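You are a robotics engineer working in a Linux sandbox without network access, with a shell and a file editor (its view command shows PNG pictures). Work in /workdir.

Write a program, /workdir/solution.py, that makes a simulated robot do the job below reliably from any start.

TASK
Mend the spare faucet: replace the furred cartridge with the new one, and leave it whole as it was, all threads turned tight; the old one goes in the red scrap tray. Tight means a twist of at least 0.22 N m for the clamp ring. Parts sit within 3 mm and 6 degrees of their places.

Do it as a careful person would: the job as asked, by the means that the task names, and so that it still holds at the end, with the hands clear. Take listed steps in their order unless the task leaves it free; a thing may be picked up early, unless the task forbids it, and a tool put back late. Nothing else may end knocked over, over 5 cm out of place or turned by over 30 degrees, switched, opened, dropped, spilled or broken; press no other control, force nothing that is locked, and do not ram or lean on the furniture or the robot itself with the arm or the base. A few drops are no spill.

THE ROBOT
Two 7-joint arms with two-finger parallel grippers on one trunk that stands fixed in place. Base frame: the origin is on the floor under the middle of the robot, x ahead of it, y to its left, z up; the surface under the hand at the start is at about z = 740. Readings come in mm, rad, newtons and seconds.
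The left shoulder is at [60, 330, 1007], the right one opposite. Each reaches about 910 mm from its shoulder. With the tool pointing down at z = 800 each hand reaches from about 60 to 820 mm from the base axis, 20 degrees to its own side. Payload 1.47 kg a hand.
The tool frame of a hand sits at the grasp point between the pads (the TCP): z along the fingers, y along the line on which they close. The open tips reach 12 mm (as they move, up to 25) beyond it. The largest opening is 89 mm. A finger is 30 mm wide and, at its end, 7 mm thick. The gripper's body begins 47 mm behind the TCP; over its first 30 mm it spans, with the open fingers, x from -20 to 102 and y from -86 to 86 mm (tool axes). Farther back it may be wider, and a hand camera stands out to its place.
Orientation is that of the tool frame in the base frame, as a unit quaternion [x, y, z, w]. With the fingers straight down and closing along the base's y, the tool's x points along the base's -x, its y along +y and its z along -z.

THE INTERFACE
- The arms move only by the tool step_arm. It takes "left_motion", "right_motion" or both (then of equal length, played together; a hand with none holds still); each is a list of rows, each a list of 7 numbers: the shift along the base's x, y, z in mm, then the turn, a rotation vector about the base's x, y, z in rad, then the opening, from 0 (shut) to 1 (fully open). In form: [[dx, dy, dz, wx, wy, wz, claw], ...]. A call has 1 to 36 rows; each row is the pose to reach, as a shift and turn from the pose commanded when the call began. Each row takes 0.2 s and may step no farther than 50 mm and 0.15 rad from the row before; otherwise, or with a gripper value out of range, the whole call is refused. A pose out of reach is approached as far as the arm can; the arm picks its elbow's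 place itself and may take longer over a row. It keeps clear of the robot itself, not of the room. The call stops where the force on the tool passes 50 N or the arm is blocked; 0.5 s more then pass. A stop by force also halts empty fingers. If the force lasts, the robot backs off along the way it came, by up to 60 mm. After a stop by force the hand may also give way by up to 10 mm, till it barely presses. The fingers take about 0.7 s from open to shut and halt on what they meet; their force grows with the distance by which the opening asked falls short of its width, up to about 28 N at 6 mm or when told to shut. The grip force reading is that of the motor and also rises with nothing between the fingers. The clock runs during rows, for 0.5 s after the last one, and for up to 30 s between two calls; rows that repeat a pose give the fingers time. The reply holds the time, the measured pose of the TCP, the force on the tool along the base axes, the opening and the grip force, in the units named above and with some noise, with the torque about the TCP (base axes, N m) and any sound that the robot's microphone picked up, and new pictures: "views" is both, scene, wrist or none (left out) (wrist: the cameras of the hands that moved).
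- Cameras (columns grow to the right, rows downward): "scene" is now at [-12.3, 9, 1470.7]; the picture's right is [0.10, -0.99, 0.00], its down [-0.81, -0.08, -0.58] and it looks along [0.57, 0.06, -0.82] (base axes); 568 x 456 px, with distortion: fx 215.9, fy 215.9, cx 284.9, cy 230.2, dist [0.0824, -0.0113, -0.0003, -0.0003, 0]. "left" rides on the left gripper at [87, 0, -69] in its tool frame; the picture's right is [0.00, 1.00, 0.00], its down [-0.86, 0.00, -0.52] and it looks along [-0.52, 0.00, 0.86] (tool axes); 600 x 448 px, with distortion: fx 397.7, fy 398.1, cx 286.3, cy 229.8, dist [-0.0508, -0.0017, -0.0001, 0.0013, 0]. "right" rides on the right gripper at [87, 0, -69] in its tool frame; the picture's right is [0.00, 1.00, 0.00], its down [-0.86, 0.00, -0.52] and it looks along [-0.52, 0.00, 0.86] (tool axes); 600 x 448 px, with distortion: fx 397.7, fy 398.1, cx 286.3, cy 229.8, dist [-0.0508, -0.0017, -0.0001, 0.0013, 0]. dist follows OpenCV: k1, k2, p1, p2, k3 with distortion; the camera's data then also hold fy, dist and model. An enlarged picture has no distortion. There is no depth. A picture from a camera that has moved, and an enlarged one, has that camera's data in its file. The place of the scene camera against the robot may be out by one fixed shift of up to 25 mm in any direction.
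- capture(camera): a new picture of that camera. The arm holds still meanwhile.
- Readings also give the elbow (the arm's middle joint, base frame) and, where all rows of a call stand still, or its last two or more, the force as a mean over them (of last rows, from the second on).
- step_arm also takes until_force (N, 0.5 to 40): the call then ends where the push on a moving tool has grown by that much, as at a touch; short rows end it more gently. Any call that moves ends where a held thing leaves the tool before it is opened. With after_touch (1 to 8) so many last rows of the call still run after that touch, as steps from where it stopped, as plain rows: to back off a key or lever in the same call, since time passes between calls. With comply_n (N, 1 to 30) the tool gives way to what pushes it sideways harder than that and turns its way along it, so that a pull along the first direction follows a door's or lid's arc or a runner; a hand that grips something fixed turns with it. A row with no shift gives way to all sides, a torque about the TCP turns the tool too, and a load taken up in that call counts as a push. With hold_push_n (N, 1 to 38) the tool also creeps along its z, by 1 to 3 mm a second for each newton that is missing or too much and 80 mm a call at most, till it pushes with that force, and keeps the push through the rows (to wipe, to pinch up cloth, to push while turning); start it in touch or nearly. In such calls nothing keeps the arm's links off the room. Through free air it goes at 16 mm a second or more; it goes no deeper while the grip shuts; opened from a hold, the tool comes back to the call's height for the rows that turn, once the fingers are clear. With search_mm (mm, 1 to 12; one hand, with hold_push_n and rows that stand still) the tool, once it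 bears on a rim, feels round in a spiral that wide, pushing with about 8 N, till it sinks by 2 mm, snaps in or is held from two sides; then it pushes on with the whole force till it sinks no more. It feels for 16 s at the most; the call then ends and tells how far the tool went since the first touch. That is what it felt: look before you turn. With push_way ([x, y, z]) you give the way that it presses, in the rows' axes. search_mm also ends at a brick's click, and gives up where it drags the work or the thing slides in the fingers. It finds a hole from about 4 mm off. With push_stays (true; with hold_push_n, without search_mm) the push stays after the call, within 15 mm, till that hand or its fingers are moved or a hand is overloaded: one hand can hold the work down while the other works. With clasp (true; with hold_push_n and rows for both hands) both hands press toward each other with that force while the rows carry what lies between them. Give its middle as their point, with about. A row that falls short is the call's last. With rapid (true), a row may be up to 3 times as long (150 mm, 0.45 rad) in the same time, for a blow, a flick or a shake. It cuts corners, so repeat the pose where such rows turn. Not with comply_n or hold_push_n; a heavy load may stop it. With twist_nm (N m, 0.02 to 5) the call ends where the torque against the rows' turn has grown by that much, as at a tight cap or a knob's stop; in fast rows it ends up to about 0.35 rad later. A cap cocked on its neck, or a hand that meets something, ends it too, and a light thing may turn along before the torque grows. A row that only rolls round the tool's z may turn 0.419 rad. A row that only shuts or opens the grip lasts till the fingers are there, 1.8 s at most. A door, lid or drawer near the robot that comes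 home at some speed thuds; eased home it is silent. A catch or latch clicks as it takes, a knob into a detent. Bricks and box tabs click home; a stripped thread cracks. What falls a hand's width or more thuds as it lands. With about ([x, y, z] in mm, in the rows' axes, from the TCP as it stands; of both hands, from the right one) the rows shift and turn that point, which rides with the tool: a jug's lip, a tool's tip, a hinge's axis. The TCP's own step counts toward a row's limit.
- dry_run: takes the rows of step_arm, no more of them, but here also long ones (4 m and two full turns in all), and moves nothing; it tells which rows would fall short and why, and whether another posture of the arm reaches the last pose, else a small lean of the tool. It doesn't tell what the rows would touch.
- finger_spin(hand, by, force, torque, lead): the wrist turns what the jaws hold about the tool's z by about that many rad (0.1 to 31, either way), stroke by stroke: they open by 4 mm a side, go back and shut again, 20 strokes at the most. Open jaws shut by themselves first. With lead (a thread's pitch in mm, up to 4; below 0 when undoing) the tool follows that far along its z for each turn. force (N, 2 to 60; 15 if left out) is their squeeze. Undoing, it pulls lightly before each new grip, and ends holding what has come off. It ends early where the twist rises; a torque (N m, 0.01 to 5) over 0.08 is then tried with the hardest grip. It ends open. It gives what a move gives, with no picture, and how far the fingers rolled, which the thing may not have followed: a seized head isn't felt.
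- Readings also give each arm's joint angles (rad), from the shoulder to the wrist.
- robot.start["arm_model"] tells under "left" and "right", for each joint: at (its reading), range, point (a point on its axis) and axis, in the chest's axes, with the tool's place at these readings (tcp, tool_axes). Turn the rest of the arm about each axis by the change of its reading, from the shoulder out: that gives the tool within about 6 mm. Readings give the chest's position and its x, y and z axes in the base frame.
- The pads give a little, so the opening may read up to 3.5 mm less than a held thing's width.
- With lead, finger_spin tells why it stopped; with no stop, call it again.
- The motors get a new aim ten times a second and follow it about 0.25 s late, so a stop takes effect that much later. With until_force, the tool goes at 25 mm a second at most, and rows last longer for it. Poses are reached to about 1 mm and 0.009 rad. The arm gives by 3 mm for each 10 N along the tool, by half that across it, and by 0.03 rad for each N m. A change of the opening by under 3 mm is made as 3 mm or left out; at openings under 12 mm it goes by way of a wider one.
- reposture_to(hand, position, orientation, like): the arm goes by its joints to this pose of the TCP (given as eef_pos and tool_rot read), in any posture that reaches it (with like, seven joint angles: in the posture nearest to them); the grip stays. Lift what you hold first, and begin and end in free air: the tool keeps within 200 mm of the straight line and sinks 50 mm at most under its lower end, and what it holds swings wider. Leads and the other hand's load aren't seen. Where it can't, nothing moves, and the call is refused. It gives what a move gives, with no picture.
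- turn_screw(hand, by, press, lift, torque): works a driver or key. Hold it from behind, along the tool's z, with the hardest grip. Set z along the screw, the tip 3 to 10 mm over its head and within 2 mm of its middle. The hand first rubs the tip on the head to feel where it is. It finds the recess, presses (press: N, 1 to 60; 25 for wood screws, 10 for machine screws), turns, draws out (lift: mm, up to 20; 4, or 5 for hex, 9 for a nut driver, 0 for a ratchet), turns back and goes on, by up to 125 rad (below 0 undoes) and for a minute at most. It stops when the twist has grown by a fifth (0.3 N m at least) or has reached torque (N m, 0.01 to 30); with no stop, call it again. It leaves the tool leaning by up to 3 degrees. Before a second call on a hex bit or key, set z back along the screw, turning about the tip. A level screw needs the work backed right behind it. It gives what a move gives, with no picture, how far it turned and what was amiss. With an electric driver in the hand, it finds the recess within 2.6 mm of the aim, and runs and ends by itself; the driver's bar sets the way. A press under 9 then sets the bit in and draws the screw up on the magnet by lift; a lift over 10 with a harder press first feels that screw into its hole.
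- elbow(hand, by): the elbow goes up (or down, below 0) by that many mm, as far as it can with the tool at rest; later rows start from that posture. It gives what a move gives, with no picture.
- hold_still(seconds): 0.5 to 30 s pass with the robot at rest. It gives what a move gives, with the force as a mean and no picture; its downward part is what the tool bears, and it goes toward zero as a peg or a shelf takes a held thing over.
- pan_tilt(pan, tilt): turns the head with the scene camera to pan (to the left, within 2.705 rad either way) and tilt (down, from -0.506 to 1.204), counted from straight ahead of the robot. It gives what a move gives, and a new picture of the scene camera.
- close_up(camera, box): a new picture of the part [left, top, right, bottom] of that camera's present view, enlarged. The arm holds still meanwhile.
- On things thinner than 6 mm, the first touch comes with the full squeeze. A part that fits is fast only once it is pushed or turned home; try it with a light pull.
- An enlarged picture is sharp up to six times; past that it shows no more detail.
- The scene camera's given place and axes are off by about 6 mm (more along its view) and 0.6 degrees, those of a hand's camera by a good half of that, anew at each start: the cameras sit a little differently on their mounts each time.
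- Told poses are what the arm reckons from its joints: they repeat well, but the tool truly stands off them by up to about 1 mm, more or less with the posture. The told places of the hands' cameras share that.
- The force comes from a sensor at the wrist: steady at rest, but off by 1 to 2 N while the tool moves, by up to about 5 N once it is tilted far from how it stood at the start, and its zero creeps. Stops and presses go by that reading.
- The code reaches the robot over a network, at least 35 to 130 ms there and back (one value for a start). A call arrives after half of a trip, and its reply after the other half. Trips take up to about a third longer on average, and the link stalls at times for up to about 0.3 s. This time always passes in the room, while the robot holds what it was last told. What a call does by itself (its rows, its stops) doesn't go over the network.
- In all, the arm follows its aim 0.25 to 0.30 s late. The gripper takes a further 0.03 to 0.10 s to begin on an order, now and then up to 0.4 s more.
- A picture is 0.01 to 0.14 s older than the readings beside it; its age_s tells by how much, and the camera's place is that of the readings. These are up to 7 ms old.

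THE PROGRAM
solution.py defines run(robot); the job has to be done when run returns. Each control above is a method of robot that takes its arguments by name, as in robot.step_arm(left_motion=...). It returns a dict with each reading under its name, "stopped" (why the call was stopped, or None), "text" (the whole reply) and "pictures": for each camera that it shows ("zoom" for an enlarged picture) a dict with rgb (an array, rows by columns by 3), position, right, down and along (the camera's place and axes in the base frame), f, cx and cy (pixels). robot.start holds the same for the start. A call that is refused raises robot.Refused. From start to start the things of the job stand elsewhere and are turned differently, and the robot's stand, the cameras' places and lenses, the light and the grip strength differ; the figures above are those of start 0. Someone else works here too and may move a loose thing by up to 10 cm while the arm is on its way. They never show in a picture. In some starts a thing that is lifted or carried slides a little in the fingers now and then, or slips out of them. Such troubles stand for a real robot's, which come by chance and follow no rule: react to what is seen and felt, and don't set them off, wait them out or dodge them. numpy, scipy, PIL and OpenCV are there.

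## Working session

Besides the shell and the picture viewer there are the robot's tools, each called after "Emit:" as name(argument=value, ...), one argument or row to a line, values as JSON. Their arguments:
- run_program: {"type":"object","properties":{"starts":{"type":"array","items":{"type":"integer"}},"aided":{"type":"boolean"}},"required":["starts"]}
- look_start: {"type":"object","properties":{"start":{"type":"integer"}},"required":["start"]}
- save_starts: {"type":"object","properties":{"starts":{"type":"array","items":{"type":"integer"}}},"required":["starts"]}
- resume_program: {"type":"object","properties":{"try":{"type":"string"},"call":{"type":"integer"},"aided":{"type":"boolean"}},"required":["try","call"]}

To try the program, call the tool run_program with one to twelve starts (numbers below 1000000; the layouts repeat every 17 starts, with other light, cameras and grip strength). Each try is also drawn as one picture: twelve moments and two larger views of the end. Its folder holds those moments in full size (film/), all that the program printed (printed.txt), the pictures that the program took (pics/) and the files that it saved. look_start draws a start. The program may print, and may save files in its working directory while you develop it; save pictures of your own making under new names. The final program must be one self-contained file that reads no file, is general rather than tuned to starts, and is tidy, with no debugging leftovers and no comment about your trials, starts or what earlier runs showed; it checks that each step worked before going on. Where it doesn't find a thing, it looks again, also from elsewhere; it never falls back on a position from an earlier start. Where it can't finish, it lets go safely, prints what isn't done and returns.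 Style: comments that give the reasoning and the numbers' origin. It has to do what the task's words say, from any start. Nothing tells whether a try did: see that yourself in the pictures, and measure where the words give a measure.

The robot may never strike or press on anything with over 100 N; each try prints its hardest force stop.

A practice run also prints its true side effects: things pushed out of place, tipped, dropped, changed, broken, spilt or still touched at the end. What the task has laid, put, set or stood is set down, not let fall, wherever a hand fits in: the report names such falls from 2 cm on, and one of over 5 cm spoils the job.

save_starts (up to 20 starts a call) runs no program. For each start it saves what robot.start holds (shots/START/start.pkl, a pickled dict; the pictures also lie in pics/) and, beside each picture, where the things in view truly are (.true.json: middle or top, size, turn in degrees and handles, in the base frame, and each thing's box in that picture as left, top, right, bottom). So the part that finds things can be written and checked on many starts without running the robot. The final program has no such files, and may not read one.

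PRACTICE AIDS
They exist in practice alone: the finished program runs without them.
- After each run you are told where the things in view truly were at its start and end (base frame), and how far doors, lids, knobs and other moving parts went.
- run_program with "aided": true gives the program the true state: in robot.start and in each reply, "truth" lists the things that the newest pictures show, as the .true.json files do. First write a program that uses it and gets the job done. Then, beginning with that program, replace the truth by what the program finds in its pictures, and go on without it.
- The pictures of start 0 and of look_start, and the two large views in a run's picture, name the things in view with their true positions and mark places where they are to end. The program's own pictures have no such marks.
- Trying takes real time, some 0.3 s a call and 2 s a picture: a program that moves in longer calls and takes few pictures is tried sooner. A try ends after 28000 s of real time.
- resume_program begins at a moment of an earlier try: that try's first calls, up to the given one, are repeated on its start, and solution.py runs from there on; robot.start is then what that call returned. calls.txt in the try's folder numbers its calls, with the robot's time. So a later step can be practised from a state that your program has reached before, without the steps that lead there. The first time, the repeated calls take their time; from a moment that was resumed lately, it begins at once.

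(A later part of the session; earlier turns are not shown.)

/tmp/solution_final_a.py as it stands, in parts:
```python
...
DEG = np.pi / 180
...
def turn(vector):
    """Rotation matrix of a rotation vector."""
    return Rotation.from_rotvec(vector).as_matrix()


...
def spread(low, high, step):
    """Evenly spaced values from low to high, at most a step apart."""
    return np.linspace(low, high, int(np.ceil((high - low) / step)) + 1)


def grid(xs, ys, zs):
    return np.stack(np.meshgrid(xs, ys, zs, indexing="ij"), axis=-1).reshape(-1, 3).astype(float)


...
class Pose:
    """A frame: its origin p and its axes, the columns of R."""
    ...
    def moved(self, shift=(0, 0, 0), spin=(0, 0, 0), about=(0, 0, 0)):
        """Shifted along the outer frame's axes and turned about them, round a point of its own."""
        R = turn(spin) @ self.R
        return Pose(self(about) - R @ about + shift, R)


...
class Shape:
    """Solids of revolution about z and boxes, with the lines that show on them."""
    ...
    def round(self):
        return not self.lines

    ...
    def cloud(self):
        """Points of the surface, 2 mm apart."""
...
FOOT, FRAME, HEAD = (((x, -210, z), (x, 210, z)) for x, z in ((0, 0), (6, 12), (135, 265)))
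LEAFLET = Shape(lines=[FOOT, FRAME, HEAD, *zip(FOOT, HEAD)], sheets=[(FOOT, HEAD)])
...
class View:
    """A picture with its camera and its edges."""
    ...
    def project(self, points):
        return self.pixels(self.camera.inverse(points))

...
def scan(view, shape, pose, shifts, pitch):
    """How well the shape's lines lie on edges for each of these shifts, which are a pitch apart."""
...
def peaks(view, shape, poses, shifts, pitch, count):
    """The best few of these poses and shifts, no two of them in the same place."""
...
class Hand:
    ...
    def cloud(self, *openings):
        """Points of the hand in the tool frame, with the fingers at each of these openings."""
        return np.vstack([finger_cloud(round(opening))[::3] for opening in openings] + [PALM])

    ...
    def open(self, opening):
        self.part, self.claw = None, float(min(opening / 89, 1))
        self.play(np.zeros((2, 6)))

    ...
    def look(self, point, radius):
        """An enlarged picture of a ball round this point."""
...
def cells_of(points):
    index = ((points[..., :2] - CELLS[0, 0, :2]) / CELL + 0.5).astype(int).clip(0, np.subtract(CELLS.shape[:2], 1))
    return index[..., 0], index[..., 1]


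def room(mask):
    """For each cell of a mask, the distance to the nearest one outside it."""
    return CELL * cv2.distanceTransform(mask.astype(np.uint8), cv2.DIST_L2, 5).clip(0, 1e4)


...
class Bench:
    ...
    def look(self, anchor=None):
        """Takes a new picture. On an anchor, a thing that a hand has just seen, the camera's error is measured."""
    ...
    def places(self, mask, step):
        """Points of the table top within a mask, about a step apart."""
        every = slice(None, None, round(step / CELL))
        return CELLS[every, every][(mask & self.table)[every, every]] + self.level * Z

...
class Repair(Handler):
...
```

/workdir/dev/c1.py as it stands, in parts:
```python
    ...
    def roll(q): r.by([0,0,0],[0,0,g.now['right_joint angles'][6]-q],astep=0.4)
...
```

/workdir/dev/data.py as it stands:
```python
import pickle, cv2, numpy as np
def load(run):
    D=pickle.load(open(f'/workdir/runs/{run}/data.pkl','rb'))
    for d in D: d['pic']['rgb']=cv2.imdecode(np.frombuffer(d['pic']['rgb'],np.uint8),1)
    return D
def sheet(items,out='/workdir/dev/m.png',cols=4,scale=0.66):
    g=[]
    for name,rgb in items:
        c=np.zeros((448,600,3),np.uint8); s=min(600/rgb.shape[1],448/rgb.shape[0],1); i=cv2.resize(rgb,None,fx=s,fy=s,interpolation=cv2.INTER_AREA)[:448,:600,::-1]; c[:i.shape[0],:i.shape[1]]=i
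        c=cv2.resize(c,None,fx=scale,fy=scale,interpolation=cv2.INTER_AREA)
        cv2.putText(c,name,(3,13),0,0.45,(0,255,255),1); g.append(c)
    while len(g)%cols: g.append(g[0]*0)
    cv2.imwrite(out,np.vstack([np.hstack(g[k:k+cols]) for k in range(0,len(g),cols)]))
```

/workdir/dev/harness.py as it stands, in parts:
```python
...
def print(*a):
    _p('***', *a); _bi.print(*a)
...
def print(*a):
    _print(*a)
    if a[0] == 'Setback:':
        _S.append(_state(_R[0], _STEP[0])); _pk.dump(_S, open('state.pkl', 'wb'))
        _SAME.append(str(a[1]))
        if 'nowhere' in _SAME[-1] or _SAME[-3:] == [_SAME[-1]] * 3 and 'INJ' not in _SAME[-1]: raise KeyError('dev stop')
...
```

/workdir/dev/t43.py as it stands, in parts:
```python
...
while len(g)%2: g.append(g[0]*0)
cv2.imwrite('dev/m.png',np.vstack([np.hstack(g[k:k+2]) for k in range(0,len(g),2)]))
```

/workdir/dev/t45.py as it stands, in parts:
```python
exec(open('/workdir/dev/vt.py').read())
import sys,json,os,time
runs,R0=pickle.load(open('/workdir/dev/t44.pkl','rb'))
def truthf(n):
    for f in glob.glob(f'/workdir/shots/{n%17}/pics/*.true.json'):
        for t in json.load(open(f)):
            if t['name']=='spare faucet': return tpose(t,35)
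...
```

```bash
cd /workdir; head -c 400 shots/3/pics/000_scene.true.json; ls shots | tr '\n' ' '; python - <<'E'
import re
s=open('dev/t45.py').read()
s=s.replace("for t in json.load(open(f)):","J=json.load(open(f))\n        for t in (J if isinstance(J,list) else [v for v in J.values() if isinstance(v,list)][0]):")
open('dev/t45.py','w').write(s)
E
python dev/t45.py
```

```text
{"time_s": 0.0, "things": [{"name": "spare faucet", "centre": [584.0, -50.0, 790.0], "size": [180.0, 140.0, 100.0], "yaw": -81.0, "tilt": 0, "foot_top_z": [740.0, 840.0], "box": [289, 225, 340, 256]}, {"name": "new cartridge", "centre": [574.0, -242.0, 783.0], "size": [35.0, 35.0, 78.0], "yaw": -76.0, "tilt": 0, "foot_top_z": [744.0, 822.0], "box": [360, 233, 372, 250]}, {"name": "dome cover", "ce0 1 10 11 12 13 14 15 16 2 3 4 5 6 7 8 9 0 0 old (686, -8, 12)  | 630 0 5 (0.77) -> 633 -18 8 | 654 -8 7 (0.79) -> 678 -8 12 [-6.  3.] 1.3s
0 17 old (678, -8, 10)  | 638 0 5 (0.81) -> 629 15 8 | 646 -8 5 (0.81) -> 670 -8 3 [-6. -3.] 1.3s
0 102 old (662, -8, 10)  | 622 -8 5 (0.83) -> 646 -8 11 | 646 -8 5 (0.83) -> 670 -8 11 [-24.   0.] 1.3s
0 136 old (686, 0, 10)  | 646 0 5 (0.81) -> 670 18 11 | 646 0 5 (0.81) -> 670 18 5 [-3.  9.] 1.4s
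0 153 old (686, -16, 12)  | 646 -16 7 (0.85) -> 670 -13 14 | 654 -16 7 (0.85) -> 678 -10 12 [-6.  0.] 1.4s
0 204 old (686, -16, 7)  | 470 40 -40 (0.70) -> 461 49 -34 | 470 48 -40 (0.83) -> 464 57 -38 [-3. -9.] 1.5s
0 51000 old (678, -32, 12)  | 446 32 -38 (0.81) -> 458 44 -36 | 470 40 -40 (0.79) -> 476 55 -36 [-18. -12.] 1.3s
1 1 old (782, 40, 18)  | 726 40 7 (1.00) -> 726 31 14 | 726 40 7 (1.00) -> 726 31 14 [0. 0.] 1.3s
1 18 old (750, 64, 12)  | 710 32 20 (0.84) -> 722 44 26 | 726 48 12 (0.83) -> 750 60 17 [-15.  -3.] 1.1s
1 103 old (774, 48, 12)  | 726 56 5 (1.00) -> 744 80 2 | 734 40 5 (1.00) -> 758 64 6 [0. 3.] 1.1s
1 137 old (766, 48, 12)  | 718 48 7 (0.89) -> 742 45 14 | 734 48 7 (0.89) -> 758 42 14 [-12.   3.] 1.2s
1 205 old (782, 48, 12)  | 742 40 10 (0.87) -> 766 40 14 | 734 40 10 (0.87) -> 758 40 16 [ 3. -3.] 1.4s
1 51001 old (782, 40, 12)  | 734 32 10 (0.89) -> 758 26 16 | 734 56 7 (0.89) -> 758 44 14 [  3. -12.] 1.2s
2 2 old (830, -16, -7)  | 782 0 -10 (0.91) -> 806 -18 -7 | 798 24 -18 (0.84) -> 819 39 -11 [-15. -18.] 1.0s
2 19 old (862, 16, -10)  | 790 16 -15 (0.91) -> 814 34 -20 | 790 24 -15 (0.91) -> 814 42 -20 [-6. -6.] 1.0s
2 104 old (862, 8, -5)  | 814 24 -18 (0.91) -> 838 33 -16 | 806 24 -18 (0.91) -> 830 33 -16 [6. 0.] 1.0s
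2 121 old (830, 16, -10)  | 774 16 -15 (0.91) -> 771 7 -9 | 798 24 -15 (0.91) -> 822 42 -20 [-21.   3.] 1.0s
2 138 old (846, 16, -7)  | 790 32 -15 (0.91) -> 814 41 -16 | 806 24 -15 (0.91) -> 830 36 -16 [-12.   6.] 1.1s
2 206 old (854, 8, -5)  | 806 8 -7 (0.94) -> 830 5 -7 | 806 24 -18 (0.91) -> 830 39 -18 [3. 0.] 1.1s
2 51002 old (846, 8, -10)  | 790 8 -15 (0.88) -> 814 32 -18 | 798 8 -15 (0.88) -> 822 32 -18 [-9.  0.] 1.1s
3 3 old (822, -64, -12)  | 790 -64 -20 (1.00) -> 814 -55 -17 | 806 -56 -22 (1.00) -> 830 -65 -16 [-9.  9.] 1.1s
3 20 old (830, -64, -15)  | 798 -48 -22 (1.00) -> 822 -57 -16 | 814 -72 -20 (1.00) -> 838 -69 -15 [-15.   9.] 1.1s
3 105 old (830, -88, -12)  | 798 -80 -20 (0.97) -> 822 -89 -14 | 806 -72 -20 (0.97) -> 830 -78 -14 [ -6. -12.] 1.0s
3 122 old (862, -64, -15)  | 822 -56 -22 (1.00) -> 846 -59 -16 | 814 -64 -22 (1.00) -> 835 -52 -21 [6. 9.] 1.1s
3 139 old (886, 80, -30)  | 782 -48 -20 (0.97) -> 800 -30 -18 | 798 -64 -20 (0.97) -> 822 -40 -20 [-21.  12.] 1.1s
3 207 old (846, -40, -20)  | 806 -64 -20 (1.00) -> 830 -64 -14 | 814 -80 -18 (1.00) -> 838 -56 -14 [ 0. 12.] 1.2s
3 9999 old (846, -32, -22)  | 798 -40 -20 (1.00) -> 822 -31 -15 | 814 -64 -20 (1.00) -> 838 -49 -15 [-15.  18.] 1.1s
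3 51003 old (822, -48, -20)  | 758 -64 -15 (1.00) -> 782 -82 -9 | 790 -64 -15 (1.00) -> 814 -85 -9 [-30.   3.] 1.1s
4 4 old (814, -24, -15)  | 782 -24 -20 (0.79) -> 806 -24 -15 | 766 -32 -20 (0.79) -> 778 -26 -17 [9. 6.] 1.2s
4 21 old (806, -8, -22)  | 742 -16 -15 (0.81) -> 766 -16 -12 | 766 -16 -20 (0.79) -> 784 -4 -26 [-18.  12.] 1.1s
4 106 old (798, -24, -18)  | 766 -24 -20 (0.79) -> 790 -21 -18 | 774 -24 -20 (0.79) -> 798 -27 -17 [-6.  3.] 1.3s
4 123 old (782, -32, -15)  | 742 -32 -15 (0.81) -> 766 -38 -10 | 766 -40 -12 (0.81) -> 790 -34 -11 [-21.  -3.] 1.1s
4 140 old (790, -40, -15)  | 750 -48 -10 (0.78) -> 774 -42 -11 | 766 -32 -15 (0.78) -> 790 -32 -14 [-9. -9.] 1.0s
4 208 old (782, -56, -18)  | 742 -56 -15 (0.81) -> 766 -50 -20 | 758 -32 -15 (0.81) -> 782 -23 -20 [-18. -24.] 1.1s
4 51004 old (822, -8, -25)  | 758 -32 -20 (0.75) -> 782 -47 -15 | 758 -24 -18 (0.75) -> 782 -45 -11 [-9.  6.] 1.0s
5 5 old (710, -16, 12)  | 662 -16 5 (0.81) -> 686 -19 11 | 686 -16 2 (0.81) -> 710 -25 8 [-18.   9.] 1.2s
5 22 old (726, -32, 12)  | 678 -24 5 (0.81) -> 702 -3 6 | 686 -16 2 (0.80) -> 710 2 7 [-9. -6.] 1.1s
5 107 old (710, -8, 12)  | 670 -16 5 (0.81) -> 658 5 10 | 678 -16 5 (0.85) -> 669 5 8 [-12.   3.] 1.2s
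5 141 old (726, -24, 12)  | 678 -16 5 (0.81) -> 699 8 3 | 678 -16 5 (0.85) -> 702 8 3 [-3.  0.] 1.3s
5 209 old (734, -24, 15)  | 670 -24 12 (0.87) -> 688 -15 15 | 670 -32 12 (0.87) -> 682 -23 15 [3. 9.] 1.2s
5 51005 old (710, 8, 10)  | 662 -8 7 (0.85) -> 656 16 9 | 686 -24 5 (0.81) -> 704 -3 11 [-9. 12.] 1.3s
6 6 old (902, -32, -18)  | 846 -16 -25 (0.87) -> 858 -7 -29 | 846 -16 -28 (0.91) -> 864 -10 -29 [-6.  3.] 1.1s
6 108 old (966, 80, -40)  | 814 -32 -25 (0.85) -> 838 -8 -19 | 838 -16 -28 (0.88) -> 859 -4 -25 [-21.   0.] 1.0s
6 125 old (966, 88, -40)  | 814 -16 -28 (0.86) -> 838 2 -29 | 846 -16 -28 (0.91) -> 864 -7 -30 [-27.  12.] 1.0s
6 142 old (1046, 72, -38)  | 838 -16 -28 (0.88) -> 859 -7 -28 | 846 -16 -28 (0.91) -> 867 -10 -28 [-6.  3.] 1.0s
6 210 old (902, -32, -12)  | 846 -8 -30 (0.89) -> 870 -2 -25 | 846 -16 -30 (0.89) -> 870 -13 -25 [ 0. 12.] 1.1s
6 51006 old (870, -24, -15)  | 822 8 -25 (0.89) -> 846 8 -28 | 846 -16 -28 (0.91) -> 870 -10 -29 [-27.  18.] 1.0s
7 7 old (686, 32, -7)  | 638 24 -12 (0.79) -> 635 30 -11 | 630 24 -12 (0.79) -> 630 24 -11 [3. 6.] 1.4s
7 109 old (670, 40, -10)  | 630 48 -12 (0.81) -> 654 42 -11 | 630 24 -12 (0.81) -> 654 27 -11 [-6. 12.] 1.3s
7 143 old (678, 24, -10)  | 630 8 -12 (0.79) -> 624 8 -9 | 630 24 -10 (0.79) -> 654 48 -16 [ -3. -12.] 1.4s
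7 211 old (670, 24, -7)  | 638 24 -12 (0.81) -> 662 21 -6 | 630 24 -12 (0.81) -> 654 48 -18 [-3.  3.] 1.1s
7 51007 old (670, 8, -7)  | 622 16 -12 (0.81) -> 646 40 -18 | 638 40 -15 (0.79) -> 656 52 -18 [ -9. -12.] 1.3s
8 8 old (678, 80, 5)  | 638 96 -2 (0.74) -> 662 81 4 | 670 96 -2 (0.74) -> 694 78 4 [-30.   3.] 1.2s
8 110 old (694, 104, 5)  | 654 80 0 (0.77) -> 678 104 4 | 678 72 7 (0.77) -> 702 90 7 [-15.  -6.] 1.2s
8 127 old (710, 96, 7)  | 670 104 0 (0.81) -> 685 128 -6 | 678 96 0 (0.81) -> 693 117 -4 [-9.  9.] 1.3s
8 144 old (726, 96, 7)  | 670 96 0 (0.83) -> 694 120 -4 | 662 72 2 (0.83) -> 662 87 7 [ 6. 12.] 1.2s
8 212 old (710, 80, 5)  | 662 72 0 (0.79) -> 653 63 4 | 670 96 0 (0.79) -> 664 72 4 [-12.  -9.] 1.2s
8 3017 old (734, 96, 7)  | 678 96 2 (0.77) -> 684 120 2 | 670 88 0 (0.77) -> 694 109 -3 [12. 15.] 1.2s
8 7777 old (694, 112, 5)  | 646 88 5 (0.81) -> 643 106 5 | 678 72 5 (0.79) -> 702 81 10 [-18.  12.] 1.2s
8 51008 old (694, 80, 7)  | 662 72 2 (0.77) -> 686 81 8 | 678 88 0 (0.77) -> 702 88 3 [-18.  -3.] 1.2s
9 9 old (870, -88, 7)  | 822 -72 -5 (0.91) -> 846 -51 -3 | 822 -72 -2 (0.91) -> 822 -93 4 [-6.  0.] 0.9s
9 111 old (878, -64, 0)  | 830 -72 -5 (0.88) -> 818 -48 -0 | 830 -88 0 (0.88) -> 854 -67 6 [3. 3.] 0.9s
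9 128 old (862, -64, 5)  | 814 -56 -2 (0.91) -> 838 -62 -2 | 830 -56 -5 (0.91) -> 851 -74 -2 [-9. 12.] 1.0s
9 145 old (958, 80, -38)  | 806 -64 -5 (0.88) -> 788 -40 1 | 806 -80 2 (0.88) -> 815 -56 4 [-21.   9.] 0.9s
9 213 old (870, -56, 5)  | 822 -64 -2 (0.91) -> 813 -40 4 | 838 -72 -2 (0.91) -> 817 -48 2 [-9. 15.] 0.9s
9 4242 old (950, 64, -38)  | 790 -88 2 (0.91) -> 796 -82 8 | 814 -80 2 (0.91) -> 838 -56 4 [-18.  -9.] 0.9s
9 6061 old (838, -56, 2)  | 806 -72 -2 (0.91) -> 830 -54 1 | 830 -72 -2 (0.91) -> 854 -54 1 [-24.   0.] 0.9s
9 51009 old (934, 80, -40)  | 790 -72 7 (0.85) -> 814 -48 1 | 822 -72 5 (0.83) -> 846 -48 -1 [-30.   3.] 0.9s
10 10 old (726, -136, -15)  | 686 -112 -25 (0.83) -> 710 -121 -19 | 694 -120 -18 (0.85) -> 718 -123 -14 [-21.  -3.] 1.2s
10 112 old (998, -8, -28)  | 686 -120 -22 (0.83) -> 710 -135 -16 | 702 -112 -22 (0.83) -> 726 -130 -16 [-18.  -6.] 1.2s
10 146 old (742, -128, -18)  | 702 -112 -22 (0.85) -> 726 -127 -16 | 694 -120 -20 (0.85) -> 718 -123 -14 [ 0. -6.] 1.3s
10 214 old (998, 16, -30)  | 710 -112 -25 (0.83) -> 722 -91 -26 | 710 -120 -25 (0.83) -> 722 -96 -26 [0. 6.] 1.3s
10 51010 old (822, -8, -28)  | 710 -152 -22 (0.82) -> 734 -140 -16 | 710 -136 -22 (0.82) -> 734 -124 -16 [  0. -15.] 1.2s
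11 11 old (870, 56, 12)  | 790 48 10 (0.89) -> 811 42 11 | 782 40 10 (0.85) -> 803 34 13 [9. 6.] 1.1s
11 113 old (854, 32, 15)  | 782 32 12 (0.83) -> 791 56 12 | 798 32 20 (0.78) -> 795 29 14 [ 6. -9.] 1.2s
11 130 old (846, 32, 15)  | 806 24 10 (0.83) -> 830 30 16 | 814 32 10 (0.83) -> 838 38 16 [-3. -9.] 1.1s
11 147 old (838, 48, 15)  | 766 40 12 (0.79) -> 763 64 11 | 798 32 15 (0.78) -> 822 56 18 [-12.   3.] 1.2s
11 215 old (830, 48, 15)  | 782 40 7 (0.81) -> 806 64 9 | 806 40 15 (0.83) -> 830 34 18 [-18.   3.] 1.1s
11 51011 old (526, 48, -7)  | 774 24 20 (0.74) -> 792 48 15 | 798 40 18 (0.76) -> 819 64 13 [-24. -12.] 1.0s
12 12 old (798, -32, 15)  | 734 -32 2 (0.82) -> 755 -29 -1 | 750 -24 7 (0.83) -> 768 0 3 [-6.  3.] 1.0s
12 114 old (790, -48, 12)  | 726 -48 2 (0.85) -> 735 -51 8 | 750 -48 5 (0.84) -> 774 -33 11 [-12. -15.] 1.1s
12 131 old (774, -48, 20)  | 718 -32 5 (0.83) -> 715 -50 11 | 734 -40 10 (0.85) -> 728 -49 13 [-12.  -3.] 1.2s
12 148 old (774, -24, 12)  | 718 -16 2 (0.83) -> 742 -25 8 | 742 -24 2 (0.83) -> 766 -30 8 [-21.   6.] 1.3s
12 216 old (798, -48, 18)  | 734 -40 5 (0.83) -> 728 -19 11 | 742 -32 5 (0.87) -> 730 -8 10 [-6. -6.] 1.3s
13 13 old (846, -16, -7)  | 822 0 -10 (0.85) -> 846 -15 -8 | 838 -8 -10 (0.85) -> 862 -23 -8 [-18.   9.] 1.1s
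13 115 old (846, -8, -12)  | 822 -32 -7 (0.88) -> 834 -17 -7 | 838 -24 -12 (0.91) -> 862 -24 -8 [-27.   6.] 1.0s
13 132 old (1046, -24, -10)  | 806 -24 -12 (0.79) -> 830 0 -17 | 830 -24 -12 (0.79) -> 848 0 -17 [-18.   0.] 1.0s
13 149 old (846, 0, -15)  | 814 -16 -12 (0.89) -> 835 -10 -9 | 838 -24 -15 (0.91) -> 862 -21 -9 [-30.  12.] 1.0s
13 200 old (838, -24, -7)  | 822 -16 -12 (0.81) -> 846 -19 -9 | 838 -24 -12 (0.81) -> 862 -30 -6 [-24.   6.] 0.9s
13 8088 old (854, -24, -7)  | 822 -16 -12 (0.81) -> 846 -22 -9 | 838 -32 -12 (0.81) -> 862 -29 -8 [-12.   6.] 1.0s
14 14 old (790, 48, -7)  | 750 48 -10 (0.79) -> 765 69 -16 | 750 48 -10 (0.81) -> 774 57 -10 [ 3. -6.] 1.0s
14 116 old (774, 48, -7)  | 734 56 -10 (0.91) -> 755 74 -16 | 750 48 -10 (0.91) -> 768 72 -16 [-12.   3.] 1.1s
14 133 old (758, 32, -7)  | 726 40 -10 (0.77) -> 750 22 -4 | 758 48 -10 (0.77) -> 782 42 -8 [-27.  -6.] 1.1s
14 150 old (774, 40, -7)  | 742 40 -10 (0.91) -> 766 25 -4 | 750 48 -10 (0.91) -> 774 33 -4 [-12.  -9.] 1.1s
14 201 old (798, 56, -7)  | 758 56 -10 (0.91) -> 770 80 -16 | 750 48 -7 (0.91) -> 774 63 -12 [3. 6.] 1.1s
15 15 old (894, 88, -40)  | 526 24 -32 (0.74) -> 550 21 -26 | 534 16 -32 (0.72) -> 546 22 -29 [-6.  6.] 1.4s
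15 100 old (646, -24, -2)  | 606 -24 2 (0.70) -> 630 -30 1 | 614 -8 -5 (0.70) -> 638 -20 -2 [-3. -6.] 1.4s
15 117 old (646, -16, -2)  | 622 -24 -2 (0.72) -> 646 -18 -1 | 606 0 -7 (0.70) -> 630 -15 -6 [3. 3.] 1.3s
15 134 old (630, -8, 0)  | 614 -16 5 (0.72) -> 632 -4 -1 | 622 -24 -2 (0.70) -> 640 -15 -1 [-6.  9.] 1.3s
15 151 old (638, -8, -5)  | 590 -16 0 (0.70) -> 614 -16 2 | 598 -24 -2 (0.68) -> 622 -27 4 [-12.   6.] 1.3s
15 202 old (670, -8, -5)  | 622 -32 2 (0.70) -> 646 -35 2 | 614 -32 0 (0.70) -> 632 -35 3 [15.  0.] 1.6s
16 16 old (662, 8, -18)  | 638 16 -18 (0.87) -> 662 1 -14 | 662 16 -18 (0.87) -> 686 1 -14 [-21.   0.] 1.3s
16 101 old (662, 16, -18)  | 646 40 -22 (0.85) -> 664 16 -18 | 654 0 -18 (0.85) -> 678 12 -18 [-15.   3.] 1.4s
16 135 old (686, 0, -12)  | 646 24 -25 (0.83) -> 670 30 -24 | 646 24 -25 (0.83) -> 670 18 -19 [ 6. -3.] 1.2s
16 152 old (662, 8, -15)  | 622 24 -28 (0.83) -> 634 39 -26 | 638 24 -25 (0.83) -> 656 33 -25 [-12.   3.] 1.3s
16 203 old (662, 16, -15)  | 630 40 -22 (0.79) -> 654 16 -16 | 638 32 -25 (0.83) -> 662 14 -19 [-15.   9.] 1.3s
16 5150 old (886, 536, 35)  | 630 24 -25 (0.83) -> 642 36 -26 | 638 24 -28 (0.83) -> 656 33 -26 [-15.   3.] 1.3s
```

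```bash
cd /workdir; cat > dev/t46.py <<'E'
exec(open('/workdir/dev/vt.py').read())
import json
runs,R0=pickle.load(open('/workdir/dev/t44.pkl','rb'))
g=[]
up=np.array(HEAD[0],float)-FOOT[0]; L=np.linalg.norm(up); up/=L
S=np.arange(330,-30,-1.); Yv=np.arange(240,-240,-1.)
P=S[:,None,None]*up+Yv[None,:,None]*Y
for n,o in R0:
    if o[0][0][3]<8: continue
    f=runs[n]; pic=json.load(open(f[:-4]+'.json')); pic['rgb']=cv2.imread(f)[...,::-1]; v=View(pic)
    x,y,a=o[0][0][:3]; p=Pose((x,y,740),turn(a*DEG*Z))
    p=peaks(v,LEAFLET,[p.moved(spin=a*DEG*Z) for a in spread(-4,4,1)],grid(spread(-16,16,2),spread(-16,16,2),spread(-16,16,4)),2,1)[0]
    im=cv2.remap(v.rgb,v.project(p(P)).astype(np.float32),None,cv2.INTER_CUBIC); cv2.putText(im,f'{n} {p.p.round()}',(4,14),0,0.5,(255,255,0)); g.append(im[...,::-1])
g=g[:12]
while len(g)%4: g.append(g[0]*0)
cv2.imwrite('dev/m.png',np.vstack([np.hstack(g[k:k+4]) for k in range(0,len(g),4)]))
E
python dev/t46.py
```

```text
(no output)
```

View /workdir/dev/m.png

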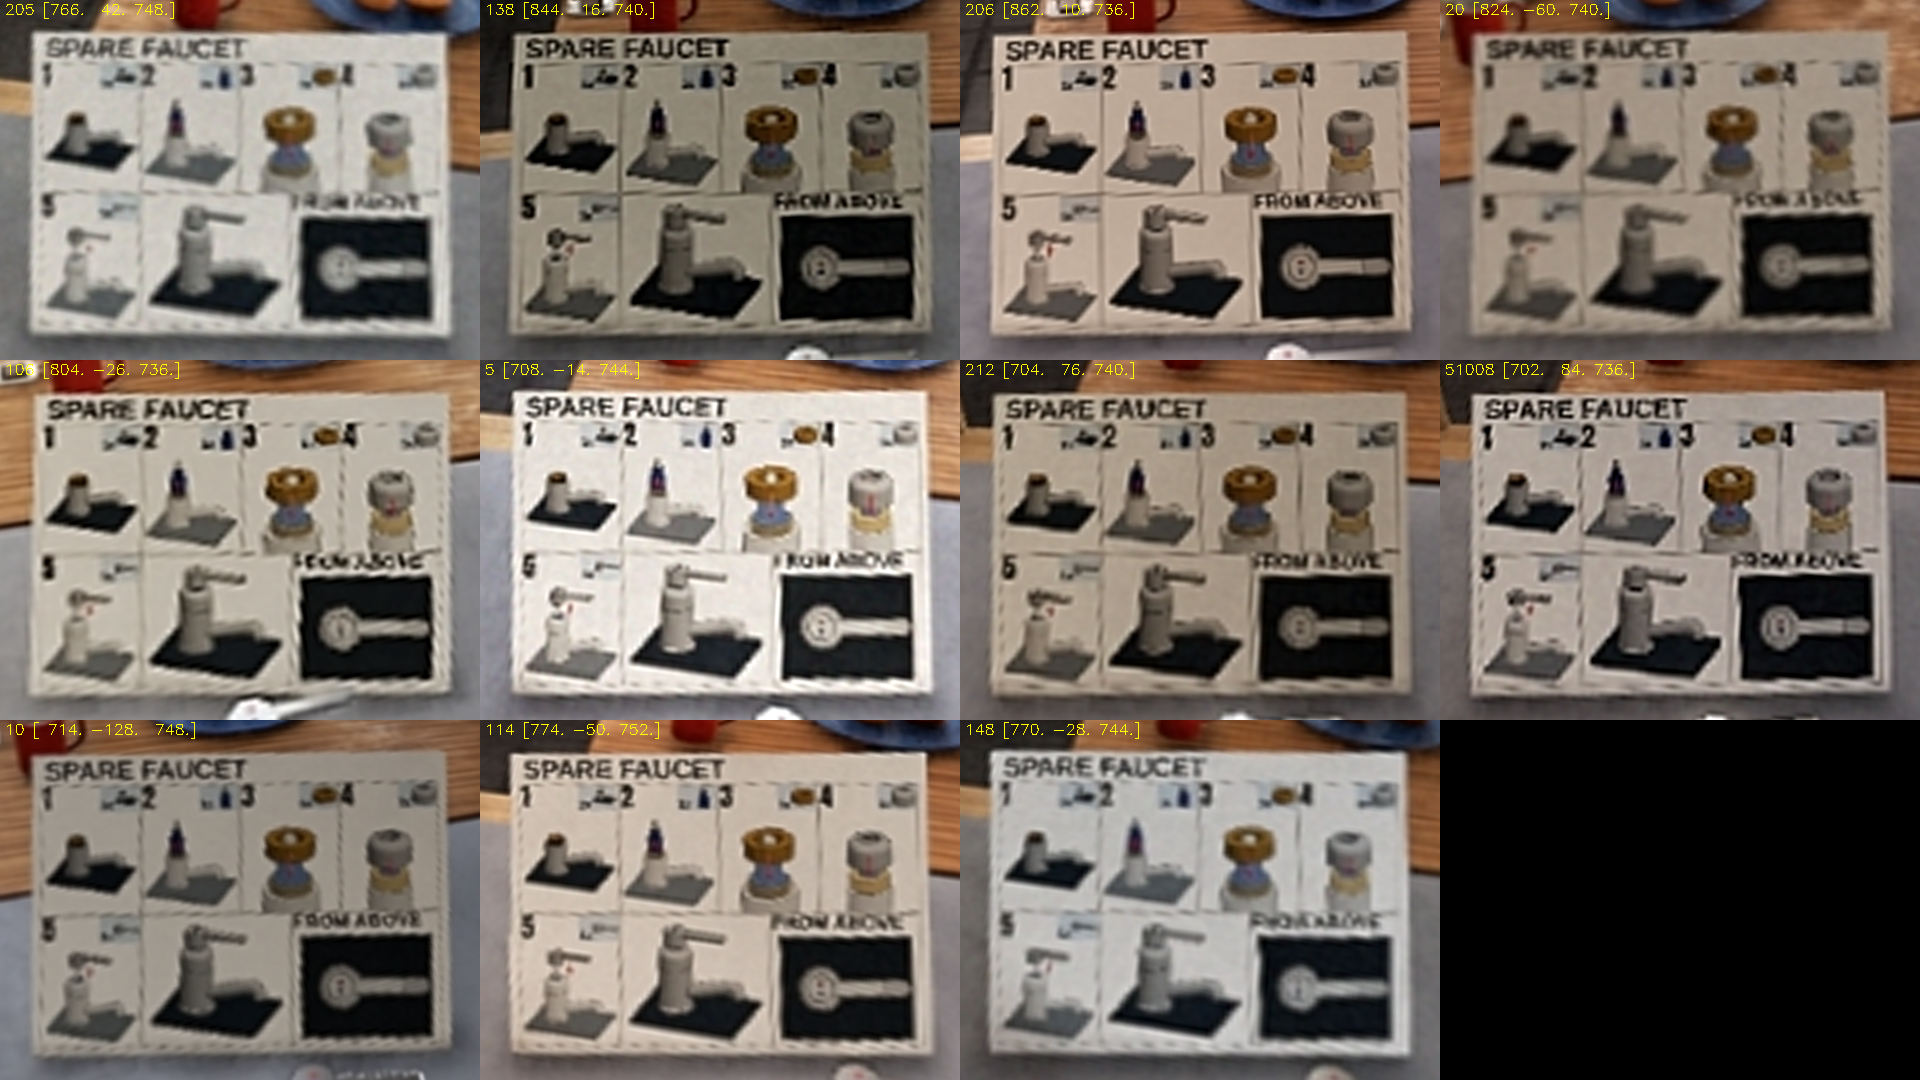

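```bash
cd /workdir; cat > dev/t47.py <<'E'
exec(open('/workdir/dev/vt.py').read())
import sys,json,os,time
runs,R0=pickle.load(open('/workdir/dev/t44.pkl','rb'))
def card(y0,y1,s0,s1):
    c=[s*(np.sin(27*DEG)*X+np.cos(27*DEG)*Z)+y*Y for y,s in ((y0,s0),(y1,s0),(y1,s1),(y0,s1))]
    return list(zip(c,np.roll(c,-1,axis=0)))
L2=Shape(lines=card(-210,210,0,297)+card(-193,-61,10,113),sheets=LEAFLET.sheets)
def hides(b,shape,p):
    c=b.view.camera.p; pts=p(shape.cloud[::7]); q=c+(pts-c)*((b.level-c[2])/(pts[:,2]-c[2]))[:,None]-b.shift
    return b.free[cells_of(q)].mean()
res=[]
for n,o in R0:
    f=runs[n]; j=Repair(_Rb)
    pic=json.load(open(f[:-4]+'.json')); pic['rgb']=cv2.imread(f)[...,::-1]
    b=j.bench; b.link=lambda *a,**k:{'pictures':{'scene':pic}}; b.look(); t0=time.time()
    middle = np.array([650, 0, b.level]); shape=L2
    shifts = b.places(room(b.free) < 20, 8) + b.shift - middle
    near = grid(spread(-8, 8, 2), spread(-8, 8, 2), [0])
    rough = peaks(b.view, shape, [Pose(middle, turn(yaw * Z)) for yaw in spread(-40,40,2.5)*DEG], shifts, 8, 30)
    c=[(p.p[0],p.p[1],p.yaw/DEG,scan(b.view,shape,p,np.zeros((1,3)),8)[0],scan(b.view,shape,p,near,2.5).max(),scan(b.view,shape,p,near,4).max(),hides(b,shape,p)) for p in rough]
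    res.append((n,np.array(c)))
pickle.dump(res,open('dev/t47.pkl','wb'))
E
python dev/t47.py; cat > dev/t48.py <<'E'
import pickle,numpy as np
res=pickle.load(open('/workdir/dev/t47.pkl','rb'))
ref={l:np.median([c[np.argmax(c[:,4]*(1-3*c[:,6])),:3] for n,c in res if n%17==l],axis=0) for l in range(17)}
print({k:v.round().tolist() for k,v in ref.items()})
for name,fn in dict(coarse=lambda c:c[:,3],fine=lambda c:c[:,4],mid=lambda c:c[:,5],fine_a=lambda c:c[:,4]*(1-2*c[:,6]),mid_a=lambda c:c[:,5]*(1-2*c[:,6]),coarse_a=lambda c:c[:,3]*(1-2*c[:,6]),both_a=lambda c:(c[:,3]+c[:,4])*(1-2*c[:,6])).items():
    m=[];e=[]
    for n,c in res:
        s=fn(c); d=np.linalg.norm(c[:,:2]-ref[n%17][:2],axis=1); good=(d<70)&(abs(c[:,2]-ref[n%17][2])<13)
        m.append((s[good].max(initial=0)/s[~good].max(),n)); e.append((d[s.argmax()],abs(c[s.argmax(),2]-ref[n%17][2])))
    m.sort(); print(name,[(round(float(a),2),n) for a,n in m[:7]],'median',round(m[len(m)//2][0],2),np.percentile(e,[50,90,100],axis=0).round().tolist())
E
python dev/t48.py
```

```text
{0: [678.0, -8.0, 10.0], 1: [774.0, 48.0, 12.0], 2: [846.0, 8.0, -7.0], 3: [830.0, -64.0, -15.0], 4: [790.0, -24.0, -15.0], 5: [722.0, -20.0, 12.0], 6: [886.0, -36.0, -12.0], 7: [670.0, 24.0, -7.0], 8: [702.0, 92.0, 7.0], 9: [854.0, -76.0, 5.0], 10: [742.0, -128.0, -15.0], 11: [838.0, 40.0, 15.0], 12: [790.0, -48.0, 12.0], 13: [842.0, -16.0, -7.0], 14: [782.0, 48.0, -7.0], 15: [642.0, -16.0, -1.0], 16: [666.0, 8.0, -15.0]}
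coarse [(0.86, 108), (0.97, 112), (1.07, 125), (1.11, 51009), (1.12, 139), (1.12, 142), (1.33, 51006)] median 2.0 [[12.0, 0.0], [26.0, 2.0], [143.0, 25.0]]
fine [(0.96, 108), (1.14, 125), (1.15, 51009), (1.18, 142), (1.25, 139), (1.26, 112), (1.31, 202)] median 2.09 [[13.0, 0.0], [30.0, 2.0], [126.0, 25.0]]
mid [(0.92, 108), (1.18, 51009), (1.22, 112), (1.22, 125), (1.26, 139), (1.29, 142), (1.31, 51011)] median 2.11 [[12.0, 0.0], [26.0, 2.0], [126.0, 25.0]]
fine_a [(1.27, 112), (1.29, 139), (1.38, 51009), (1.39, 5150), (1.4, 150), (1.4, 51011), (1.41, 132)] median 2.33 [[12.0, 0.0], [26.0, 2.0], [37.0, 7.0]]
mid_a [(1.23, 112), (1.37, 108), (1.37, 132), (1.38, 150), (1.39, 5150), (1.4, 139), (1.41, 51011)] median 2.36 [[12.0, 0.0], [24.0, 2.0], [37.0, 7.0]]
coarse_a [(0.99, 112), (1.33, 133), (1.34, 51009), (1.36, 108), (1.38, 132), (1.38, 150), (1.39, 139)] median 2.23 [[12.0, 0.0], [24.0, 2.0], [294.0, 10.0]]
both_a [(1.18, 112), (1.32, 139), (1.37, 51009), (1.39, 150), (1.4, 108), (1.4, 132), (1.41, 51011)] median 2.37 [[12.0, 0.0], [24.0, 2.0], [37.0, 7.0]]
```

```bash
cd /workdir; cat > dev/t47.py <<'E'
exec(open('/workdir/dev/vt.py').read())
import sys,json,os,time
runs,R0=pickle.load(open('/workdir/dev/t44.pkl','rb'))
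def card(y0,y1,s0,s1):
    c=[s*(np.sin(27*DEG)*X+np.cos(27*DEG)*Z)+y*Y for y,s in ((y0,s0),(y1,s0),(y1,s1),(y0,s1))]
    return list(zip(c,np.roll(c,-1,axis=0)))
L2=Shape(lines=card(-210,210,0,297)+card(-193,-61,10,113),sheets=LEAFLET.sheets)
def hides(b,shape,p):
    c=b.view.camera.p; pts=p(shape.cloud[::7]); q=c+(pts-c)*((b.level-c[2])/(pts[:,2]-c[2]))[:,None]-b.shift
    return b.free[cells_of(q)].mean()
res=[]
kind=sys.argv[1]
for n,o in R0:
    f=runs[n]; j=Repair(_Rb)
    pic=json.load(open(f[:-4]+'.json')); pic['rgb']=cv2.imread(f)[...,::-1]
    b=j.bench; b.link=lambda *a,**k:{'pictures':{'scene':pic}}; b.look(); t0=time.time()
    middle = np.array([650, 0, b.level]); shape,yaws=(L2,spread(-40,40,2.5)*DEG) if kind=='L' else (j.faucet.shape,spread(-np.pi,np.pi,4*DEG))
    shifts = b.places(room(b.free) < 20, 8) + b.shift - middle
    near = grid(spread(-8, 8, 2), spread(-8, 8, 2), [0])
    rough = peaks(b.view, shape, [Pose(middle, turn(yaw * Z)) for yaw in yaws], shifts, 8, 12)
    c=[]
    for p in rough:
        ray=p(shape.middle)-b.view.camera.p; ray/=-ray[2]
        deep=np.vstack([near+d*ray for d in spread(-30,30,10)])
        c.append((p.p[0],p.p[1],p.yaw/DEG,scan(b.view,shape,p,np.zeros((1,3)),8)[0],scan(b.view,shape,p,near,2.5).max(),scan(b.view,shape,p,deep,2.5).max(),hides(b,shape,p)))
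    res.append((n,np.array(c)))
pickle.dump(res,open(f'dev/t47{kind}.pkl','wb')); print(time.time()-t0)
E
sed -i "s#'/workdir/dev/t47.pkl'#f'/workdir/dev/t47{__import__(\"sys\").argv[1]}.pkl'#; s/s\[~good\].max()/s[~good].max(initial=0.1)/" dev/t48.py
(python dev/t47.py L; python dev/t48.py L) > dev/o1.txt & (python dev/t47.py F; python dev/t48.py F) > dev/o2.txt; wait; cat dev/o1.txt dev/o2.txt
```

```text
Still running in the background as job /tmp/bash_jobs.1000/7dc0446003eb (pid 11334).
```

```bash
cd /workdir; cat dev/o1.txt dev/o2.txt
```

```text
5.394901990890503
{0: [678.0, -8.0, 10.0], 1: [774.0, 48.0, 12.0], 2: [846.0, 8.0, -7.0], 3: [830.0, -64.0, -15.0], 4: [790.0, -24.0, -15.0], 5: [722.0, -20.0, 12.0], 6: [886.0, -36.0, -12.0], 7: [670.0, 24.0, -7.0], 8: [702.0, 92.0, 7.0], 9: [854.0, -76.0, 5.0], 10: [742.0, -128.0, -15.0], 11: [838.0, 40.0, 15.0], 12: [790.0, -48.0, 12.0], 13: [842.0, -16.0, -7.0], 14: [782.0, 48.0, -7.0], 15: [642.0, -16.0, -1.0], 16: [666.0, 8.0, -15.0]}
coarse [(0.86, 108), (0.97, 112), (1.07, 125), (1.11, 51009), (1.12, 139), (1.12, 142), (1.33, 51006)] median 2.01 [[12.0, 0.0], [26.0, 2.0], [143.0, 25.0]]
fine [(0.96, 108), (1.14, 125), (1.15, 51009), (1.18, 142), (1.25, 139), (1.26, 112), (1.31, 202)] median 2.12 [[13.0, 0.0], [30.0, 2.0], [126.0, 25.0]]
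mid [(0.98, 108), (1.13, 131), (1.13, 142), (1.24, 125), (1.38, 51010), (1.39, 5150), (1.42, 112)] median 2.07 [[12.0, 0.0], [26.0, 2.0], [126.0, 25.0]]
fine_a [(1.27, 112), (1.29, 139), (1.38, 51009), (1.39, 5150), (1.4, 150), (1.4, 51011), (1.41, 132)] median 2.59 [[12.0, 0.0], [26.0, 2.0], [37.0, 7.0]]
mid_a [(1.18, 131), (1.33, 5150), (1.41, 112), (1.44, 108), (1.48, 142), (1.51, 149), (1.51, 150)] median 2.58 [[12.0, 0.0], [26.0, 2.0], [37.0, 5.0]]
coarse_a [(0.99, 112), (1.33, 133), (1.34, 51009), (1.36, 108), (1.38, 132), (1.38, 150), (1.39, 139)] median 2.36 [[12.0, 0.0], [24.0, 2.0], [294.0, 10.0]]
both_a [(1.18, 112), (1.32, 139), (1.37, 51009), (1.39, 150), (1.4, 108), (1.4, 132), (1.41, 51011)] median 2.51 [[12.0, 0.0], [24.0, 2.0], [37.0, 7.0]]
9.746161699295044
{0: [502.0, -40.0, -104.0], 1: [526.0, 24.0, -64.0], 2: [622.0, -56.0, -92.0], 3: [566.0, -8.0, -80.0], 4: [598.0, -24.0, -80.0], 5: [542.0, -60.0, -96.0], 6: [626.0, -68.0, -92.0], 7: [478.0, 0.0, -92.0], 8: [514.0, 44.0, -76.0], 9: [650.0, -56.0, -92.0], 10: [534.0, -152.0, -104.0], 11: [622.0, 28.0, -88.0], 12: [606.0, -128.0, -92.0], 13: [654.0, -72.0, -92.0], 14: [590.0, -16.0, -88.0], 15: [502.0, -48.0, -92.0], 16: [446.0, -64.0, -104.0]}
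coarse [(0.83, 116), (0.87, 8088), (0.9, 115), (0.91, 136), (0.92, 21), (0.95, 147), (0.99, 51002)] median 1.3 [[11.0, 0.0], [23.0, 8.0], [418.0, 116.0]]
fine [(0.82, 147), (0.94, 136), (1.05, 200), (1.05, 100), (1.1, 51010), (1.11, 211), (1.15, 10)] median 1.42 [[11.0, 0.0], [20.0, 4.0], [225.0, 44.0]]
mid [(0.87, 147), (0.94, 136), (1.06, 51010), (1.13, 200), (1.14, 134), (1.15, 135), (1.16, 8088)] median 1.42 [[11.0, 0.0], [20.0, 4.0], [225.0, 44.0]]
fine_a [(1.05, 136), (1.07, 147), (1.11, 100), (1.11, 211), (1.12, 51010), (1.17, 130), (1.23, 21)] median 1.55 [[11.0, 0.0], [18.0, 4.0], [29.0, 12.0]]
mid_a [(1.05, 51010), (1.08, 136), (1.14, 147), (1.18, 211), (1.2, 150), (1.21, 200), (1.23, 134)] median 1.52 [[11.0, 0.0], [18.0, 4.0], [29.0, 12.0]]
coarse_a [(0.91, 8088), (0.91, 21), (0.96, 136), (1.0, 51010), (1.04, 116), (1.07, 135), (1.09, 130)] median 1.37 [[11.0, 0.0], [20.0, 4.0], [376.0, 116.0]]
both_a [(1.05, 136), (1.1, 51010), (1.12, 147), (1.12, 211), (1.13, 100), (1.15, 21), (1.15, 130)] median 1.53 [[11.0, 0.0], [18.0, 4.0], [29.0, 12.0]]
```

```bash
cd /workdir; cat > dev/t49.py <<'E'
exec(open('/workdir/dev/vt.py').read())
import sys,json
runs,R0=pickle.load(open('/workdir/dev/t44.pkl','rb'))
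RES={k:dict(pickle.load(open(f'/workdir/dev/t47{k}.pkl','rb'))) for k in 'LF'}
OUT={'L':[],'F':[]}
j=Repair(_Rb); b=j.bench
for n,o in R0:
    f=runs[n]
    pic=json.load(open(f[:-4]+'.json')); pic['rgb']=cv2.imread(f)[...,::-1]
    b.link=lambda *a,**k:{'pictures':{'scene':pic}}; b.look(); eye=b.view.camera.p
    for k,shape in (('L',LEAFLET),('F',j.faucet.shape)):
        e=[]
        for x,y,a,*_ in RES[k][n]:
            rays=Pose((x,y,740),turn(a*DEG*Z))(shape.cloud)-eye
            shown=np.ones(b.free.shape,bool); shown[cells_of(eye+rays*(b.level-eye[2])/rays[:,2:])]=False
            gap=room(shown)[b.table]; fr=b.free[b.table]
            e.append((fr[gap<3].mean(),fr[(gap>20)&(gap<50)].mean()))
        OUT[k].append((n,np.c_[RES[k][n],e]))
pickle.dump(OUT,open('dev/t49.pkl','wb'))
E
python dev/t49.py; cat > dev/t48.py <<'E'
import pickle,numpy as np
for k,res in pickle.load(open('/workdir/dev/t49.pkl','rb')).items():
  print(k)
  ref={l:np.median([c[np.argmax(c[:,4]*(1-3*c[:,6])),:3] for n,c in res if n%17==l],axis=0) for l in range(17)}
  for name,fn in dict(fine_a=lambda c:c[:,4]*(1-2*c[:,6]),diff=lambda c:c[:,4]*(c[:,8]-c[:,7]),diff2=lambda c:c[:,4]*(c[:,8]-2*c[:,7]),prod=lambda c:c[:,4]*c[:,8]*(1-2*c[:,7]),prod1=lambda c:c[:,4]*c[:,8]*(1-c[:,7])).items():
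    m=[];e=[]
    for n,c in res:
        s=fn(c); d=np.linalg.norm(c[:,:2]-ref[n%17][:2],axis=1); good=(d<70)&(abs(c[:,2]-ref[n%17][2])<13)
        m.append((s[good].max(initial=0)/s[~good].max(initial=0.1),n)); e.append((d[s.argmax()],abs(c[s.argmax(),2]-ref[n%17][2])))
    m.sort(); print(name,[(round(float(a),2),n) for a,n in m[:7]],'median',round(m[len(m)//2][0],2),np.percentile(e,[50,90,100],axis=0).round().tolist())
E
python dev/t48.py
```

```text
L
fine_a [(1.27, 112), (1.29, 139), (1.38, 51009), (1.39, 5150), (1.4, 150), (1.4, 51011), (1.41, 132)] median 2.59 [[12.0, 0.0], [26.0, 2.0], [37.0, 7.0]]
diff [(1.54, 131), (1.82, 12), (1.85, 6061), (1.92, 51000), (2.0, 151), (2.02, 7777), (2.02, 213)] median 4.76 [[13.0, 0.0], [30.0, 2.0], [37.0, 7.0]]
diff2 [(1.69, 131), (1.85, 12), (1.92, 51000), (1.93, 151), (2.0, 149), (2.05, 7777), (2.16, 6061)] median 5.3 [[13.0, 0.0], [30.0, 2.0], [37.0, 7.0]]
prod [(1.63, 131), (1.91, 12), (1.93, 51000), (1.97, 151), (2.02, 149), (2.05, 7777), (2.06, 6061)] median 4.56 [[13.0, 0.0], [30.0, 2.0], [37.0, 7.0]]
prod1 [(1.51, 131), (1.82, 6061), (1.85, 12), (1.93, 51000), (1.97, 213), (2.02, 7777), (2.03, 151)] median 3.79 [[13.0, 0.0], [30.0, 2.0], [37.0, 7.0]]
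F
fine_a [(1.05, 136), (1.07, 147), (1.11, 100), (1.11, 211), (1.12, 51010), (1.17, 130), (1.23, 21)] median 1.55 [[11.0, 0.0], [18.0, 4.0], [29.0, 12.0]]
diff [(0.62, 51000), (0.83, 147), (0.89, 211), (0.93, 136), (0.95, 134), (0.99, 153), (0.99, 17)] median 1.65 [[11.0, 0.0], [23.0, 8.0], [361.0, 116.0]]
diff2 [(0.66, 51000), (0.93, 147), (0.98, 211), (1.07, 136), (1.09, 134), (1.1, 17), (1.11, 153)] median 1.85 [[11.0, 0.0], [20.0, 4.0], [322.0, 116.0]]
prod [(0.7, 51000), (0.96, 147), (0.98, 211), (1.07, 136), (1.09, 134), (1.12, 153), (1.12, 17)] median 1.83 [[11.0, 0.0], [20.0, 4.0], [322.0, 116.0]]
prod1 [(0.63, 51000), (0.84, 147), (0.89, 211), (0.93, 136), (0.95, 134), (0.99, 153), (1.0, 17)] median 1.65 [[11.0, 0.0], [21.0, 8.0], [361.0, 116.0]]
```

```bash
cd /workdir; python - <<'E'
import pickle,numpy as np
for k,res in pickle.load(open('/workdir/dev/t49.pkl','rb')).items():
  print(k)
  ref={l:np.median([c[np.argmax(c[:,4]*(1-3*c[:,6])),:3] for n,c in res if n%17==l],axis=0) for l in range(17)}
  for a,b in ((0,2),(0.5,3),(1,3),(1,4),(1,5),(2,6)):
    m=[];e=[];rk=[]
    for n,c in res:
        s=c[:,4]*(a+c[:,8]-b*c[:,7]); d=np.linalg.norm(c[:,:2]-ref[n%17][:2],axis=1); good=(d<70)&(abs(c[:,2]-ref[n%17][2])<13); bad=d>100
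        m.append((s[good].max(initial=0)/s[bad].max(initial=0.1),n)); e.append((d[s.argmax()],abs(c[s.argmax(),2]-ref[n%17][2]))); rk.append(np.argmax(good))
    m.sort(); print(a,b,[(round(float(a),2),n) for a,n in m[:7]],'median',round(m[len(m)//2][0],2),np.percentile(e,[50,90,100],axis=0).round().tolist(),max(rk))
E
```

```text
L
0 2 [(2.72, 142), (3.19, 108), (3.44, 139), (3.67, 216), (3.72, 51009), (3.81, 51002), (3.87, 51000)] median 9.5 [[13.0, 0.0], [30.0, 2.0], [37.0, 7.0]] 1
0.5 3 [(1.63, 108), (1.64, 142), (1.97, 125), (1.99, 51009), (2.18, 139), (2.22, 112), (2.31, 132)] median 4.86 [[13.0, 0.0], [30.0, 2.0], [37.0, 7.0]] 1
1 3 [(1.34, 108), (1.46, 142), (1.61, 125), (1.64, 51009), (1.82, 139), (1.88, 112), (1.9, 132)] median 3.8 [[13.0, 0.0], [30.0, 2.0], [37.0, 7.0]] 1
1 4 [(1.34, 108), (1.41, 142), (1.6, 125), (1.62, 51009), (1.8, 112), (1.84, 139), (1.85, 132)] median 3.92 [[13.0, 0.0], [30.0, 2.0], [37.0, 7.0]] 1
1 5 [(1.32, 108), (1.37, 142), (1.58, 51009), (1.6, 125), (1.72, 112), (1.8, 132), (1.87, 139)] median 4.05 [[13.0, 0.0], [30.0, 2.0], [37.0, 7.0]] 1
2 6 [(1.14, 108), (1.25, 142), (1.37, 125), (1.38, 51009), (1.52, 112), (1.56, 132), (1.6, 139)] median 3.35 [[13.0, 0.0], [30.0, 2.0], [37.0, 7.0]] 1
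F
0 2 [(0.66, 51000), (0.93, 147), (0.98, 211), (1.07, 136), (1.09, 134), (1.1, 17), (1.11, 153)] median 1.97 [[11.0, 0.0], [20.0, 4.0], [322.0, 116.0]] 1
0.5 3 [(1.08, 51000), (1.08, 147), (1.11, 211), (1.25, 130), (1.29, 136), (1.34, 134), (1.35, 17)] median 2.05 [[11.0, 0.0], [18.0, 4.0], [29.0, 12.0]] 1
1 3 [(1.07, 147), (1.11, 211), (1.2, 51000), (1.25, 130), (1.28, 136), (1.36, 134), (1.38, 17)] median 1.85 [[11.0, 0.0], [18.0, 4.0], [29.0, 12.0]] 1
1 4 [(1.15, 147), (1.17, 211), (1.21, 130), (1.26, 51000), (1.27, 136), (1.38, 113), (1.43, 21)] median 1.93 [[11.0, 0.0], [18.0, 4.0], [29.0, 12.0]] 1
1 5 [(1.17, 130), (1.23, 211), (1.24, 147), (1.26, 136), (1.34, 51000), (1.35, 113), (1.45, 21)] median 2.01 [[11.0, 0.0], [18.0, 4.0], [29.0, 12.0]] 1
2 6 [(1.17, 130), (1.2, 136), (1.22, 147), (1.22, 211), (1.32, 51010), (1.34, 113), (1.36, 21)] median 1.84 [[11.0, 0.0], [18.0, 4.0], [29.0, 12.0]] 1
```

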